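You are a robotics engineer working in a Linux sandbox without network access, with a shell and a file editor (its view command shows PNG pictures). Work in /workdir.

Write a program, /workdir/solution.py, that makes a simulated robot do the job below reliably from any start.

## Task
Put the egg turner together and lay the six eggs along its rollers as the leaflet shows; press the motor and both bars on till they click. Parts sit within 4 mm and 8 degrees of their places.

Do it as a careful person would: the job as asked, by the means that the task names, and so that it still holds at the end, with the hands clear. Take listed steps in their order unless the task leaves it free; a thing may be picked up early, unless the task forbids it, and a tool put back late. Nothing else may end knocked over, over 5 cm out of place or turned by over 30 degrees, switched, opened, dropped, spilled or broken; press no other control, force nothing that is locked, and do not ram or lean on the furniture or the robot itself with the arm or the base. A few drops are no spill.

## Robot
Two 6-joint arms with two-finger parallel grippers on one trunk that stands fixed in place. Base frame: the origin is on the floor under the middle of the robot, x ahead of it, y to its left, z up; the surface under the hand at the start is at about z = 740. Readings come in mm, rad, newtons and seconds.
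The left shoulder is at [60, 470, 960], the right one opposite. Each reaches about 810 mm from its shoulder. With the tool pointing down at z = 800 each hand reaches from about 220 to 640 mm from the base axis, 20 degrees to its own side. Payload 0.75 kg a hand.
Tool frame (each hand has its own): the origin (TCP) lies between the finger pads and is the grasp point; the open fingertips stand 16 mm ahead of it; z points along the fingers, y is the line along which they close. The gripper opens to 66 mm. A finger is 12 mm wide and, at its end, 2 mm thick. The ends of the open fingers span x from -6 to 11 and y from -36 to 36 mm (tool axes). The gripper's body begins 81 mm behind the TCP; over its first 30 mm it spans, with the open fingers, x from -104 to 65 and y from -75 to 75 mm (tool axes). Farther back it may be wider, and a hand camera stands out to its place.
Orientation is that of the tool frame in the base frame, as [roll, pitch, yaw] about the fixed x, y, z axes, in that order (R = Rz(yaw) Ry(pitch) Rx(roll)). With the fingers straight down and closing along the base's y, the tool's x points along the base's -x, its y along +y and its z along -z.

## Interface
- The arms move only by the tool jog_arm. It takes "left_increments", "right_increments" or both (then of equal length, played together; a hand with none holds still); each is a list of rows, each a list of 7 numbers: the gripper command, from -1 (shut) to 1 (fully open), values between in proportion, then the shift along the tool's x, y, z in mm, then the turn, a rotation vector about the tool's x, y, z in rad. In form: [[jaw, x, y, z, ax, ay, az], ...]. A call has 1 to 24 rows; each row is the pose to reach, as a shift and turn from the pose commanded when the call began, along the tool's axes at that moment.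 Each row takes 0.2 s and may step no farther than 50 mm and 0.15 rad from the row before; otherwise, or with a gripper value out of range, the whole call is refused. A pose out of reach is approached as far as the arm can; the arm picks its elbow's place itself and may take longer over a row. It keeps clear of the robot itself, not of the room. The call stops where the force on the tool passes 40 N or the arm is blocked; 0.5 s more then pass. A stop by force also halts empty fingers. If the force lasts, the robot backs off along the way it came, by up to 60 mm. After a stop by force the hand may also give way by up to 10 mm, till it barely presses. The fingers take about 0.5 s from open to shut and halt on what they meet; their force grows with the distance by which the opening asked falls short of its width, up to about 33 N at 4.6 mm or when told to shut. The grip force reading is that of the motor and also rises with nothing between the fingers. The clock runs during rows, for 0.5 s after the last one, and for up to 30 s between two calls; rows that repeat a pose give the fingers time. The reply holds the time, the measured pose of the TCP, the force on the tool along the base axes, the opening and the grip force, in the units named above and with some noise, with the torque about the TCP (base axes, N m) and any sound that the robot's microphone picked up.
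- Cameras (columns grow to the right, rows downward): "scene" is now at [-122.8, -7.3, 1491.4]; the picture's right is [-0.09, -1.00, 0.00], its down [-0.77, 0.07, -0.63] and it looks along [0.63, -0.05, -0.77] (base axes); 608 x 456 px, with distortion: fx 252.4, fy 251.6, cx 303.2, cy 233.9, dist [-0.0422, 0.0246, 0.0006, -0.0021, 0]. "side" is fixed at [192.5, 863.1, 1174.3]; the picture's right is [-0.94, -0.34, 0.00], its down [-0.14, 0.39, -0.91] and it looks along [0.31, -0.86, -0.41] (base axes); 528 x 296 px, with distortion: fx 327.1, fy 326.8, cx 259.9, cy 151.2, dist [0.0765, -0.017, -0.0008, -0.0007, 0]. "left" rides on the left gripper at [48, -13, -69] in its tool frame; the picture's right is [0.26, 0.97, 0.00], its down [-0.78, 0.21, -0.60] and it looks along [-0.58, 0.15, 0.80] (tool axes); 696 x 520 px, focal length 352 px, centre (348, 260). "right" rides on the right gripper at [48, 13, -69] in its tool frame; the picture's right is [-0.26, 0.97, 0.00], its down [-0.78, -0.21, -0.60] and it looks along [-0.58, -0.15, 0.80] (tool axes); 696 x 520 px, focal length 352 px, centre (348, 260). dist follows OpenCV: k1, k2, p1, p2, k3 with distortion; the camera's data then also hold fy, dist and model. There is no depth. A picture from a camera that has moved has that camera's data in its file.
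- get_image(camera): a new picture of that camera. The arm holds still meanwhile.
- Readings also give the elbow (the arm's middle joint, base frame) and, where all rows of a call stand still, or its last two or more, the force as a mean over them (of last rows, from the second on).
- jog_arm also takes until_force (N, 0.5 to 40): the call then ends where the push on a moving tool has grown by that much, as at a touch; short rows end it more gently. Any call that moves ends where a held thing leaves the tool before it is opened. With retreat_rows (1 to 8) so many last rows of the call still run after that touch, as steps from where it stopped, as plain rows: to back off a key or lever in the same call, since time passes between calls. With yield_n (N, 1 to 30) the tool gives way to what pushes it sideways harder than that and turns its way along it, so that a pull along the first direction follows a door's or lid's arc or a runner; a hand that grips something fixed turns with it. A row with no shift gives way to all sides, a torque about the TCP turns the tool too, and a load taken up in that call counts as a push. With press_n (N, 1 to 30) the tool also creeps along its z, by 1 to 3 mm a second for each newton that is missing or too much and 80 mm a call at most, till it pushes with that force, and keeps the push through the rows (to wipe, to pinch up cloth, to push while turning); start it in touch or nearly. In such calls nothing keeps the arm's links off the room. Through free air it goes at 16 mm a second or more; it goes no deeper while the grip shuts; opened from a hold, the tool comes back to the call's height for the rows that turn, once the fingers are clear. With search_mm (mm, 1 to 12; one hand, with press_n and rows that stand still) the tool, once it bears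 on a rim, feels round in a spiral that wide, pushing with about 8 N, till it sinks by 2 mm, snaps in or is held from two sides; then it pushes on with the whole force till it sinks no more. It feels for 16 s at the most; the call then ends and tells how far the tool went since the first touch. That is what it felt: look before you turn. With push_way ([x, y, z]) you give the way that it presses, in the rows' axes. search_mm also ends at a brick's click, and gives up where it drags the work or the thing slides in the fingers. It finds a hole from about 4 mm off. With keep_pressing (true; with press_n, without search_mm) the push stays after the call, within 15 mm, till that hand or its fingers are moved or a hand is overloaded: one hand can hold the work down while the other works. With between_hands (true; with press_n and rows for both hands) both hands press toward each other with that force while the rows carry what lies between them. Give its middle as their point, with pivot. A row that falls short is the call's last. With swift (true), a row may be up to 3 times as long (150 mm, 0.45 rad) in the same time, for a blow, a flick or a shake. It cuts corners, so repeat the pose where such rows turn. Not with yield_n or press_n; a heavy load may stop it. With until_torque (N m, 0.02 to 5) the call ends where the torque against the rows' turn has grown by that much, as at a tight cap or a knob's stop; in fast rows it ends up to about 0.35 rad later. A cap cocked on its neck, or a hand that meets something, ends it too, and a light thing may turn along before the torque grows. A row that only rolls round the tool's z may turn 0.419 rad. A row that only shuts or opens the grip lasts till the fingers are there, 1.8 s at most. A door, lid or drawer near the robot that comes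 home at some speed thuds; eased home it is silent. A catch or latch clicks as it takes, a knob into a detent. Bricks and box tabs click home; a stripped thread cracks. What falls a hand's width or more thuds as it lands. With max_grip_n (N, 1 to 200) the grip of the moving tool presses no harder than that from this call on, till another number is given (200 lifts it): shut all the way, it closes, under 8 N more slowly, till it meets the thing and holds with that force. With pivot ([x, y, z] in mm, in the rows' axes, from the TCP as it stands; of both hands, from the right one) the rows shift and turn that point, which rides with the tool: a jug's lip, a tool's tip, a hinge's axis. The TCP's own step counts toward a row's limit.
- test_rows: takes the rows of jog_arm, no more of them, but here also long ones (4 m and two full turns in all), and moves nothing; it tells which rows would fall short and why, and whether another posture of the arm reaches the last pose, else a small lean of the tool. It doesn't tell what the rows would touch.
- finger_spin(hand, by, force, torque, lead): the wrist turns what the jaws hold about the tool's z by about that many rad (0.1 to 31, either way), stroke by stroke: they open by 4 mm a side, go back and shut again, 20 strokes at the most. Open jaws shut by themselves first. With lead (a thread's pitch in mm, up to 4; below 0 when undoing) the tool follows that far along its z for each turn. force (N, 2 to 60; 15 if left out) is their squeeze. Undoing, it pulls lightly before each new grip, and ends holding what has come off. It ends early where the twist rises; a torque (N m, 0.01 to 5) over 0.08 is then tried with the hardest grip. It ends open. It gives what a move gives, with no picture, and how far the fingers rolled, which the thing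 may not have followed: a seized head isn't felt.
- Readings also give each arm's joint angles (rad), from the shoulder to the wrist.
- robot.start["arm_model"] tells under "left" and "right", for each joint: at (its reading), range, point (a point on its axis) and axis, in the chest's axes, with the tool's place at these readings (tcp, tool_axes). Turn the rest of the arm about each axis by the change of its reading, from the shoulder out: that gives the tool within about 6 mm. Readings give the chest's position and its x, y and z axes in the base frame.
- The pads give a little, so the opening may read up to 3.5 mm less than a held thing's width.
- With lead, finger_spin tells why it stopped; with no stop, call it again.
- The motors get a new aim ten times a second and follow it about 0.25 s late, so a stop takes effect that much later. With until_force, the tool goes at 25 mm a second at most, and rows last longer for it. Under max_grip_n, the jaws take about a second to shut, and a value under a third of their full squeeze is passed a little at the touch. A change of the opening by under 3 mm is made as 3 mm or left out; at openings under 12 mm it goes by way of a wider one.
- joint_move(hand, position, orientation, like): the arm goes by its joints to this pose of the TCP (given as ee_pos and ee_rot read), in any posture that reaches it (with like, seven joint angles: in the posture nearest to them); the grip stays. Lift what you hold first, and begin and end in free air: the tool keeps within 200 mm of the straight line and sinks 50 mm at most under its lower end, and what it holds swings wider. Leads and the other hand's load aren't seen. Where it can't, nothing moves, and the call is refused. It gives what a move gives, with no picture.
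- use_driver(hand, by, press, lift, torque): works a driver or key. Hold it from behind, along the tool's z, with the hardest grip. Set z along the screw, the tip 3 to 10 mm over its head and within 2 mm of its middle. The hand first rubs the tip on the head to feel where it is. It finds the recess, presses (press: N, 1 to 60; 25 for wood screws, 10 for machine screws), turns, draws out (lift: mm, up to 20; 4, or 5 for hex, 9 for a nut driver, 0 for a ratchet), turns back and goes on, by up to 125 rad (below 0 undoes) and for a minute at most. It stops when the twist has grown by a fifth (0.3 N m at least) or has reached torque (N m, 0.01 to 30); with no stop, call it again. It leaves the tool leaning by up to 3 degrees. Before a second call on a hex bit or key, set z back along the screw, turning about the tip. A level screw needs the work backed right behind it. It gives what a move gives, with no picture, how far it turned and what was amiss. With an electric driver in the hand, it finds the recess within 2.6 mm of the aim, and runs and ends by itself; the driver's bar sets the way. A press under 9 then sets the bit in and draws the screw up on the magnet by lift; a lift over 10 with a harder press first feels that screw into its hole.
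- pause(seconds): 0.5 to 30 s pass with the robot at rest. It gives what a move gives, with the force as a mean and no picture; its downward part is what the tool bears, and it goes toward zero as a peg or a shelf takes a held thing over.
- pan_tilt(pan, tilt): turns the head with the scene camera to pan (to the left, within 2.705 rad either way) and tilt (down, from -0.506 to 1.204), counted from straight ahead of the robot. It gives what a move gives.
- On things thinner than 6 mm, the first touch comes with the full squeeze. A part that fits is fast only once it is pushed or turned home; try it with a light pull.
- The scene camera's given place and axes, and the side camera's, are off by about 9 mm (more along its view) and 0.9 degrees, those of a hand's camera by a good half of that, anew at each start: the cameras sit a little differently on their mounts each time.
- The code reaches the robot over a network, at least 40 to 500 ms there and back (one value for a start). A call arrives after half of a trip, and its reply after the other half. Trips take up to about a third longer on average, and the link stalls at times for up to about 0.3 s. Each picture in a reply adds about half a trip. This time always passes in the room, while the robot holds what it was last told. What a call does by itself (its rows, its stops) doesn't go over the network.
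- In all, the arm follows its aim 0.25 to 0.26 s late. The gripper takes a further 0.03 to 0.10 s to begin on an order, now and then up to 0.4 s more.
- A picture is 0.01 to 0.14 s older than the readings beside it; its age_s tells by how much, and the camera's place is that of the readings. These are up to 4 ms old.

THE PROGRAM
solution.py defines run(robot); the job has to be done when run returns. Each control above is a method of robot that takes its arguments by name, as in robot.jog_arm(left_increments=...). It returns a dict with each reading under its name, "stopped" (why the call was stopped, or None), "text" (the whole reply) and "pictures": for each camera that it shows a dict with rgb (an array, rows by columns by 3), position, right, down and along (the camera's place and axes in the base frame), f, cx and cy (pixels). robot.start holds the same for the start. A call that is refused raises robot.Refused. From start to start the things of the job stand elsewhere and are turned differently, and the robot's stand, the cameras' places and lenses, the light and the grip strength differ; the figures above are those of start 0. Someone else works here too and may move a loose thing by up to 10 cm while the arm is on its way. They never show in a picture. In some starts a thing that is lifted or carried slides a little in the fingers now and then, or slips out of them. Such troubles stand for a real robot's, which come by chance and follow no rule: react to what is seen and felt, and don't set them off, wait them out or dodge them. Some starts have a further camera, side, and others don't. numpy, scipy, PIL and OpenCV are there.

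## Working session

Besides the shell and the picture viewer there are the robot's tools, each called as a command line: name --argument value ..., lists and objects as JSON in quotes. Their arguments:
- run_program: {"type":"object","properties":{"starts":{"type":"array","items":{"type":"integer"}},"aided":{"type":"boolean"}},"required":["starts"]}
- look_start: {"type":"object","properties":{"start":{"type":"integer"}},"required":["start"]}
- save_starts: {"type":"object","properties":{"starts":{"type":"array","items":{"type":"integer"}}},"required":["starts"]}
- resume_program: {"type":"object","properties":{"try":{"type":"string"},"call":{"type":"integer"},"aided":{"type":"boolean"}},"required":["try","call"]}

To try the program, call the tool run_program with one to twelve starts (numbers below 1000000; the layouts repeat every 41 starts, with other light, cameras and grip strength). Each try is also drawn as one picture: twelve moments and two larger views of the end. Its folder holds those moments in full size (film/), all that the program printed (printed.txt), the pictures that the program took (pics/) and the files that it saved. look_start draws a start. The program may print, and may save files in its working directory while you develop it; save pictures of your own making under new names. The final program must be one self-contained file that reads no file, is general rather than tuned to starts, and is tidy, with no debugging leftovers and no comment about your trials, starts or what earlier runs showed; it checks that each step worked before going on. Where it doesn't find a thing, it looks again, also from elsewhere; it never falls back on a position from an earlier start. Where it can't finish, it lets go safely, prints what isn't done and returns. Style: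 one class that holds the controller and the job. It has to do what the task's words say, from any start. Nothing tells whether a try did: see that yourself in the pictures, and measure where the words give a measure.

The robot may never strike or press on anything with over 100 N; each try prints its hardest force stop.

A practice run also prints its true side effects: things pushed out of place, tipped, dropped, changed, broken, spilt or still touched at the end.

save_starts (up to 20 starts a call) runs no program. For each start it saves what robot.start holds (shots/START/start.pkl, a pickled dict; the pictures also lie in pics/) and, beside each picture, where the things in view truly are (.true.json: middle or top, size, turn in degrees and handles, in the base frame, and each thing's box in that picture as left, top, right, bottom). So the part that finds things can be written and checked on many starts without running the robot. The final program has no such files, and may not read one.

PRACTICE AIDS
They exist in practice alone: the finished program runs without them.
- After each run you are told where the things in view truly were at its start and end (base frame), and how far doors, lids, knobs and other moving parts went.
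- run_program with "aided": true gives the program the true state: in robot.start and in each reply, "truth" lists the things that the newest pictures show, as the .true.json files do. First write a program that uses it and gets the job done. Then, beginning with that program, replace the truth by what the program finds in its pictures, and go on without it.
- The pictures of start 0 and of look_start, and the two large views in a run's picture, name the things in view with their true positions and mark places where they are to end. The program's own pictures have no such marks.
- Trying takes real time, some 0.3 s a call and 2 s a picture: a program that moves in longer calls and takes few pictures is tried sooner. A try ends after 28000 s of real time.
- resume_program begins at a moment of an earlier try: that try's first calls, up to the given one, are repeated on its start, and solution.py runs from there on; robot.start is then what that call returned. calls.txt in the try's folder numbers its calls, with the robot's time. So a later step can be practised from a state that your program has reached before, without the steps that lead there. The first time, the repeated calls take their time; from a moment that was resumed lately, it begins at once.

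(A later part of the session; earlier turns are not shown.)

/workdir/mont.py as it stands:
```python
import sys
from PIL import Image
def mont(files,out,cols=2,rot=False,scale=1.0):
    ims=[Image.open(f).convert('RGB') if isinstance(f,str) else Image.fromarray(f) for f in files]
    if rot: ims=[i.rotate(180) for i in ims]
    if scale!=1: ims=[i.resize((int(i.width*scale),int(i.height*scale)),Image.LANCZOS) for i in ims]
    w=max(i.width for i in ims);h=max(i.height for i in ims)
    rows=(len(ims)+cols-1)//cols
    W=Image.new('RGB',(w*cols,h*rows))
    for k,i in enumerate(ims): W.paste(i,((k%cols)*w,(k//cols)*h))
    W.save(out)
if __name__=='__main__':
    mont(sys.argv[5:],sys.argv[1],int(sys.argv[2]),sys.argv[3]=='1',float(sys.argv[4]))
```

```bash
cd /workdir && ls && wc -l src/*.py dv.py solution.py && cat build.py
```

```text
__pycache__
ba1.py
ba3.pkl
build.py
devlib.py
dv.py
fing0.py
fing1.pkl
fing1.py
fing2.pkl
fing2.py
fing3.pkl
fing3.py
fm.py
fr1.pkl
fr1.py
fr2.pkl
fr2.py
fr2b.pkl
fr3.py
fr4.pkl
fr4.py
geo.py
js1.py
js2.py
kin.py
lib.py
mont.py
old
ortho.py
pics
runs
s1.pkl
s2.pkl
shots
show.py
solution.py
src
start0
truth.py
v
  130 src/a_math.py
  122 src/b_shape.py
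  126 src/c_vision.py
   62 src/d_models.py
   36 src/e_colour.py
  267 src/m_arm.py
   52 dv.py
   38 solution.py
  833 total
import glob,sys
def text(): return ''.join(open(f).read() for f in sorted(glob.glob('/workdir/src/*.py')))
open('/workdir/lib.py','w').write(text())
if len(sys.argv)>1:
    t=text()
    if sys.argv[1]=='dev': t+='\n\n'+open('/workdir/devhook.py').read()
    open('/workdir/solution.py','w').write(t)
```

```bash
cd /workdir && cat src/a_math.py src/b_shape.py src/c_vision.py
```

```text
from functools import lru_cache
from itertools import product
from types import SimpleNamespace as Record

import cv2
import numpy as np
from scipy.optimize import least_squares
from scipy.spatial import ConvexHull
from scipy.spatial.transform import Rotation

X, Y, Z = np.eye(3)
TABLE = 740.0
HANDS = ("left", "right")


# ---------------------------------------------------------------- poses (4 x 4, mm)

def unit(v):
    return v / (np.linalg.norm(v, axis=-1, keepdims=True) + 1e-12)


def pose(place=(0, 0, 0), axes=None):
    out = np.eye(4)
    out[:3, 3] = place
    if axes is not None:
        out[:3, :3] = axes
    return out


def spin(vector):
    return cv2.Rodrigues(np.asarray(vector, float))[0]


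def turn_of(axes):
    return Rotation.from_matrix(axes[:3, :3]).as_rotvec()


def screw(step):
    return pose(step[:3], spin(step[3:]))


def inverse(at):
    return pose(-at[:3, :3].T @ at[:3, 3], at[:3, :3].T)


def apply(at, points):
    return points @ at[:3, :3].T + at[:3, 3]


def shifted(at, by):
    return pose(at[:3, 3] + by, at[:3, :3])


def nudged(at, step):
    """Shift a pose and turn it about its own origin, both along the outer axes."""
    return pose(at[:3, 3] + step[:3], spin(step[3:]) @ at[:3, :3])


def offset(start, end):
    """The step that nudges start onto end."""
    return np.r_[end[:3, 3] - start[:3, 3], turn_of(end[:3, :3] @ start[:3, :3].T)]


def along(axis, up=Z):
    """Axes whose x is axis and whose z is as near to up as that allows."""
    axis = unit(np.asarray(axis, float))
    side = np.cross(up, axis)
    side = unit(side if np.linalg.norm(side) > 1e-6 else np.cross(axis, X if abs(axis[0]) < 0.9 else Y))
    return np.c_[axis, side, np.cross(axis, side)]


# ---------------------------------------------------------------- arm kinematics

READ_JOINTS = [0, 1, 3, 4, 5, 6]
LOWEST = np.array([-3.05, -1.81, 0.21, -3.05, 0.05, -3.05])
HIGHEST = np.array([3.05, 1.22, 3.1, 3.05, 2.19, 3.05])
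WORK_LOWEST = np.array([-1.0, -1.0, 0.45, -1.6, 0.3, -2.85])
WORK_HIGHEST = np.array([1.7, 1.19, 2.7, 1.6, 2.05, 2.85])
SHOULDER = {"left": np.array([60.0, 470, 960]), "right": np.array([60.0, -470, 960])}
MIRROR = {"left": np.array([-1, 1, 1, -1, 1, -1]), "right": np.ones(6)}
UPPER_ARM, FOREARM, HAND_LENGTH = np.array([60.0, 0, 300]), 300.0, 199.7


def forward(hand, joints):
    q = joints * MIRROR[hand]
    upper = spin(Z * q[0]) @ spin(Y * q[1])
    fore = upper @ spin(Y * q[2])
    tool = fore @ spin(Z * q[3]) @ spin(Y * q[4]) @ spin(Z * q[5])
    return pose(SHOULDER[hand] + upper @ UPPER_ARM + fore[:, 2] * FOREARM + tool[:, 2] * HAND_LENGTH, tool)


def backward(hand, tools):
    """Elbow-up joint angles for one tool pose or a stack of them; NaN where out of reach."""
    wrist = tools[..., :3, 3] - tools[..., :3, 2] * HAND_LENGTH - SHOULDER[hand]
    span, upper = np.linalg.norm(wrist, axis=-1), np.linalg.norm(UPPER_ARM)
    yaw = np.arctan2(wrist[..., 1], wrist[..., 0])
    dip = np.arccos(wrist[..., 2] / span)
    with np.errstate(invalid="ignore"):
        shoulder = dip - np.arccos((upper ** 2 + span ** 2 - FOREARM ** 2) / (2 * upper * span))
        fore = dip + np.arccos((FOREARM ** 2 + span ** 2 - upper ** 2) / (2 * FOREARM * span))
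    shoulder = shoulder - np.arctan2(UPPER_ARM[0], UPPER_ARM[2])
    cy, sy, cf, sf = np.cos(yaw), np.sin(yaw), np.cos(fore), np.sin(fore)
    rows = [np.stack(r, -1) for r in ((cy * cf, sy * cf, -sf), (-sy, cy, 0 * cy), (cy * sf, sy * sf, cf))]
    m = np.stack(rows, -2) @ tools[..., :3, :3]
    wrist_joints = (np.arctan2(m[..., 1, 2], m[..., 0, 2]), np.arccos(np.clip(m[..., 2, 2], -1, 1)),
                    np.arctan2(m[..., 2, 1], -m[..., 2, 0]))
    return np.stack([yaw, shoulder, fore - shoulder, *wrist_joints], -1) * MIRROR[hand]


def jacobian(hand, joints):
    """How the tool moves (mm, rad) for each joint."""
    now = forward(hand, joints)
    return np.array([offset(now, forward(hand, joints + 1e-5 * e)) / 1e-5 for e in np.eye(6)]).T


def strain(hand, tools):
    """How awkward tool poses are for an arm; infinite where it cannot work."""
    q = backward(hand, tools)
    room = np.minimum(q - WORK_LOWEST, WORK_HIGHEST - q)
    with np.errstate(invalid="ignore"):
        cost = (np.maximum(1 - room / [0.3, 0.1, 0.3, 0.5, 0.3, 0.5], 0) ** 2).sum(-1) + 0.1 * q[..., 3] ** 2
        return np.where((room > 0).all(-1), cost, np.inf)


def lag(hand, joints, sense):
    """How far the joints rest beyond their command, by sag and by friction against the sense of their last motion."""
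    reach = np.linalg.norm(forward(hand, joints)[:2, 3] - SHOULDER[hand][:2])
    band = np.array([4, 1 + 0.035 * reach, 4, 3, 3, 5])
    sag = np.array([0, 3 + band[1], 8 * np.sin(joints[1] + joints[2]), 0, 0, 0])
    return (sag - band * sense) / 1000


# ---------------------------------------------------------------- shapes made of convex pieces

MOST_FACES = 16


def convex(corners, step=2.5):
    """A convex piece: its face planes, and points along its edges with the two faces that meet there."""
    corners = np.asarray(corners, float)
    hull = ConvexHull(corners)
    edges = []
    for a, (face, others) in enumerate(zip(hull.simplices, hull.neighbors)):
        for k, b in enumerate(others):
            normals = hull.equations[[a, b], :3]
            if a < b and normals[0] @ normals[1] < 0.97:
                start, end = corners[np.sort(np.delete(face, k))]
                count = max(1, int(np.linalg.norm(end - start) / step + 0.37))
                edges += [(start + (end - start) * (i + 0.5) / count, unit(end - start), *normals) for i in range(count)]
    return Record(corners=[corners], planes=[np.unique(hull.equations.round(5), axis=0)],
                  edges=np.array(edges), rims=np.zeros((0, 2, 3)), walls=np.zeros((0, 9)))


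def box(xs, ys, zs):
    return convex(list(product(xs, ys, zs)))


def circle(at, place, radius, step=2.0):
    angles = np.linspace(0, 2 * np.pi, max(12, int(2 * np.pi * radius / step + 0.37)), endpoint=False)
    out = np.c_[0 * angles, np.cos(angles), np.sin(angles)]
    return np.stack([apply(at, out * radius + X * place), np.cross(X, out) @ at[:3, :3].T], 1)


def lathe(profile, at=np.eye(4), rims=(), smooth=False, step=2.0):
    """A body of revolution about the x axis of at. Profile and extra rims are (x, radius) pairs."""
    profile = np.array(profile, float)
    around = np.linspace(0, 2 * np.pi, MOST_FACES - 2, endpoint=False)
    out = np.c_[0 * around, np.cos(around), np.sin(around)]
    piece = Record(corners=[], planes=[], edges=np.zeros((0, 4, 3)), walls=[])
    for (x0, r0), (x1, r1) in zip(profile, profile[1:]):
        if x1 > x0:
            piece.corners.append(apply(at, np.r_[out * r0 + X * x0, out * r1 + X * x1]))
            piece.planes.append(np.unique(ConvexHull(piece.corners[-1]).equations.round(4), axis=0))
            count = max(1, int(np.hypot(x1 - x0, r1 - r0) / step + 0.37))
            for share in (np.arange(count) + 0.5) / count:
                middle = apply(at, X * (x0 + (x1 - x0) * share))
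                piece.walls.append([*middle, *at[:3, 0], r0 + (r1 - r0) * share, (r1 - r0) / (x1 - x0), 0])
    rings = [circle(at, *rim) for rim in [*rims, *([] if smooth else profile)]]
    piece.rims, piece.walls = np.concatenate([np.zeros((0, 2, 3)), *rings]), np.array(piece.walls)
    return piece


def upright(x, y, z=0):
    return pose((x, y, z), along(Z, -X))


def solids_of(corners, planes):
    faces = np.tile([0.0, 0, 0, -1e3], (len(planes), max(map(len, planes)), 1))
    for slot, own in zip(faces, planes):
        slot[:len(own)] = own
    middles = np.array([(c.min(0) + c.max(0)) / 2 for c in corners])
    radii = np.array([np.linalg.norm(c - m, axis=1).max() for c, m in zip(corners, middles)])
    return Record(faces=faces, middles=middles, radii=radii)


def shape(*pieces, marks=()):
    """Join pieces; edges that a neighbouring piece continues flush are no edges of the whole."""
    corners = [c for piece in pieces for c in piece.corners]
    solids = solids_of(corners, [p for piece in pieces for p in piece.planes])
    edges = np.concatenate([piece.edges for piece in pieces])
    if len(edges):
        at, first, second = edges[:, 0], edges[:, 2], edges[:, 3]
        one, other, both = (distance(solids, at + 0.3 * unit(way)) < 0
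                            for way in (first - second, second - first, first + second))
        edges = edges[((one == other) & ~both) | ((one != other) & both)]
    lines = np.concatenate([edges[:, :2], *[piece.rims for piece in pieces], *marks])
    return Record(solids=solids, lines=lines, walls=np.concatenate([piece.walls for piece in pieces]),
                  corners=np.concatenate(corners), hulls=corners)


def distance(solids, points, beyond=30.0):
    """How far each point lies outside the solids (never overestimated, capped at beyond)."""
    gaps = np.linalg.norm(points[:, None] - solids.middles, axis=2) - solids.radii
    point, solid = np.nonzero(gaps < beyond)
    faces = solids.faces[solid]
    out = np.full(len(points), beyond)
    depth = (np.einsum("nmk,nk->nm", faces[..., :3], points[point]) + faces[..., 3]).max(1)
    np.minimum.at(out, point, np.maximum(depth, gaps[point, solid]))
    return out


def hidden(solids, eye, points, skin=0.25):
    """Which points have a solid between them and the eye."""
    rays, to_middle = unit(points - eye), solids.middles - eye
    aside = (to_middle ** 2).sum(1) - (rays @ to_middle.T) ** 2
    point, solid = np.nonzero(aside < solids.radii ** 2)
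    faces = solids.faces[solid]
    at_eye = (solids.faces[..., :3] @ eye + solids.faces[..., 3])[solid] + skin
    at_point = np.einsum("nmk,nk->nm", faces[..., :3], points[point]) + faces[..., 3] + skin
    cross = at_point / (at_point - at_eye + 1e-9)
    enter = np.where(at_point > 0, np.where(at_eye > 0, 2, cross), 0).max(1)
    leave = np.where((at_point <= 0) & (at_eye > 0), cross, 1).min(1)
    out = np.zeros(len(points), bool)
    out[point[enter < leave]] = True
    return out


def outline(model, eye):
    """Points and directions of all the lines that a shape shows to an eye, hidden ones included."""
    middle, axis, radius, slope = model.walls[:, :3], model.walls[:, 3:6], model.walls[:, 6:7], model.walls[:, 7:8]
    ahead = ((eye - middle) * axis).sum(1, keepdims=True)
    toward = eye - middle - ahead * axis
    cos = (radius + slope * ahead) / (np.linalg.norm(toward, axis=1, keepdims=True) + 1e-9)
    grazed = np.abs(cos[:, 0]) < 1
    toward, sin = unit(toward), np.sqrt(1 - np.minimum(cos ** 2, 1))
    lines = [model.lines]
    for side in (-1, 1):
        out = cos * toward + side * sin * np.cross(axis, toward)
        points = middle + radius * out
        lines.append(np.stack([points, unit(np.cross(out - slope * axis, points - eye))], 1)[grazed])
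    lines = np.concatenate(lines)
    return lines[:, 0], lines[:, 1]


# ---------------------------------------------------------------- fitting shapes to pictures

FOCAL, CENTRE, SIZE = 352.0, np.array([348.0, 260.0]), (696, 520)


def pixels(points):
    return points[..., :2] / np.maximum(points[..., 2:], 1.0) * FOCAL + CENTRE


def sample(image, spots):
    spots = np.ascontiguousarray(spots, np.float32)
    flat = spots if spots.ndim == 3 else spots[:, None]
    values = cv2.remap(image, flat, None, cv2.INTER_LINEAR, borderMode=cv2.BORDER_REPLICATE)
    return values if spots.ndim == 3 else values[:, 0]


def slopes(image, blur=0.8):
    image = cv2.GaussianBlur(image, (0, 0), blur)
    return cv2.Sobel(image, cv2.CV_32F, 1, 0, scale=1 / 8), cv2.Sobel(image, cv2.CV_32F, 0, 1, scale=1 / 8)


def make_view(rgb, camera, blocked=None):
    tone = np.sqrt(rgb.astype(np.float32) + 10) * 16
    blocked = np.zeros(rgb.shape[:2], np.uint8) if blocked is None else blocked.copy()
    blocked[:2], blocked[-2:], blocked[:, :2], blocked[:, -2:] = 1, 1, 1, 1
    return Record(rgb=rgb, camera=camera, slopes=slopes(tone), blocked=blocked, tints={})


def silhouette(model, seen, grow=0):
    """The mask of a shape whose pose in the camera's axes is seen."""
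    mask = np.zeros(SIZE[::-1], np.uint8)
    for hull in model.hulls:
        points = apply(seen, hull)
        front, back = points[points[:, 2] > 2], points[points[:, 2] <= 2]
        if len(front):
            share = (front[:, None, 2:] - 2) / (front[:, None, 2:] - back[:, 2:])
            cut = (front[:, None] + share * (back - front[:, None])).reshape(-1, 3)
            polygon = cv2.convexHull(pixels(np.r_[front, cut]).astype(np.float32))
            cv2.fillConvexPoly(mask, np.round(polygon * 8).astype(np.int32), 1, shift=3)
    return cv2.dilate(mask, np.ones((2 * grow + 1,) * 2, np.uint8)) if grow else mask


def contour(model, at, view, others=(), most=900):
    """The visible line points of a shape: in its own axes, in pixels, and their normals in the picture."""
    seen = inverse(view.camera) @ at
    eye = inverse(seen)[:3, 3]
    points, ways = outline(model, eye)
    ahead = apply(seen, points)
    spots = pixels(ahead)
    ways = pixels(ahead + 0.1 * ways @ seen[:3, :3].T) - spots
    column, row = np.clip(spots.round().astype(int), 0, np.array(SIZE) - 1).T
    index = np.nonzero((ahead[:, 2] > 10) & (view.blocked[row, column] == 0)
                       & (np.linalg.norm(ways, axis=1) * ahead[:, 2] > 0.02 * FOCAL))[0]
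    index = index[::len(index) // (2 * most) + 1]
    index = index[~hidden(model.solids, eye, points[index])]
    for other, other_at in others:
        index = index[~hidden(other.solids, apply(inverse(other_at), view.camera[:3, 3]),
                              apply(inverse(other_at) @ at, points[index]), skin=-0.5)]
    return Record(index=index, points=points[index], spots=spots[index], depth=ahead[index, 2],
                  normals=unit(ways[index])[:, ::-1] * [1, -1], eye=eye, seen=seen)


def outward(model, line):
    """+1 or -1 where a line point lies on the silhouette and its normal points out or in, else 0."""
    aside = 0.9 * line.normals @ line.seen[:2, :3]
    hits = [hidden(model.solids, line.eye, line.eye + 4 * (line.points + side * aside - line.eye), 0) for side in (-1, 1)]
    return hits[0].astype(int) - hits[1]


def edge_profiles(view, line, reach, tint=None, signs=None):
    """Edge strength along each normal, and where its peaks lie."""
    steps = np.arange(-reach - 1, reach + 2)
    path = line.spots[:, None] + line.normals[:, None] * steps[:, None]
    beside = line.normals[:, None, ::-1] * [1, -1]
    across = 0
    for shift in (-1.5, 0, 1.5):
        dx, dy = (sample(s, path + shift * beside).reshape(*path.shape[:2], -1) for s in tint or view.slopes)
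        across = across + (dx * line.normals[:, None, :1] + dy * line.normals[:, None, 1:]) / 3
    strength = np.maximum(-signs[:, None] * across[..., 0], 0) if tint else np.linalg.norm(across, axis=2)
    before, middle, after = strength[:, :-2], strength[:, 1:-1], strength[:, 2:]
    peak = (middle >= before) & (middle > after) & (middle > 1.2) & (sample(view.blocked, path[:, 1:-1]) == 0)
    where = steps[1:-1] + 0.5 * (before - after) / np.minimum(before - 2 * middle + after, -1e-6)
    return np.where(peak, where, 0), np.where(peak, np.minimum(middle / 8, 1), 0)


def matches(where, strength, expected, spread):
    """Softly assign each line point to the edges near its expected offset."""
    odds = strength * np.exp(-0.5 * ((where - expected[:, None]) / spread) ** 2)
    total = odds.sum(1)
    return (odds * where).sum(1) / (total + 1e-9), total / (total + 0.25)


def fit(model, at, view, loose, reaches=(12, 5, 3), others=(), tint=None, axes=np.eye(3), prior=None):
    """Move a shape onto its edges in a picture. Loose says how far (mm, rad) it may be from prior along axes.

    With tint (the slopes of a map of the shape's colour) only the silhouette counts. The result holds the pose, the
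    share of the visible lines that found an edge, their number, and the information that they give about the pose.
    """
    prior = at if prior is None else prior
    turn = np.kron(np.eye(2), axes)
    stiffness = turn @ np.diag(1 / np.square(loose)) @ turn.T
    result = Record(at=at, score=0.0, count=0, information=np.zeros((6, 6)))
    for reach in reaches:
        line = contour(model, at, view, others)
        signs = outward(model, line) if tint and len(line.index) else np.ones(len(line.index))
        keep = signs != 0
        if keep.sum() < 8:
            return result
        line = Record(points=line.points[keep], spots=line.spots[keep], normals=line.normals[keep])
        where, strength = edge_profiles(view, line, reach, tint, signs[keep])
        for spread in np.geomspace(reach / 1.6, max(reach / 4, 0.8), 6):
            world = apply(at, line.points)
            ahead = apply(inverse(view.camera), world)
            now = ((pixels(ahead) - line.spots) * line.normals).sum(1)
            target, weight = matches(where, strength, now, spread)
            push = np.c_[line.normals, -(line.normals * ahead[:, :2]).sum(1) / ahead[:, 2]] * FOCAL / ahead[:, 2:]
            push = push @ view.camera[:3, :3].T
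            rates = np.c_[push, np.cross(world - at[:3, 3], push)]
            information = rates.T @ (rates * weight[:, None]) / (4 + spread ** 2)
            pull = rates.T @ (weight * (target - now)) / (4 + spread ** 2)
            at = nudged(at, np.linalg.solve(information + stiffness, 1.3 * pull + stiffness @ offset(at, prior)))
        found = (strength * (np.abs(where - now[:, None]) < 1.3)).max(1)
        result = Record(at=at, score=np.minimum(found / 0.3, 1).mean(), count=len(found), information=information)
    return result
```

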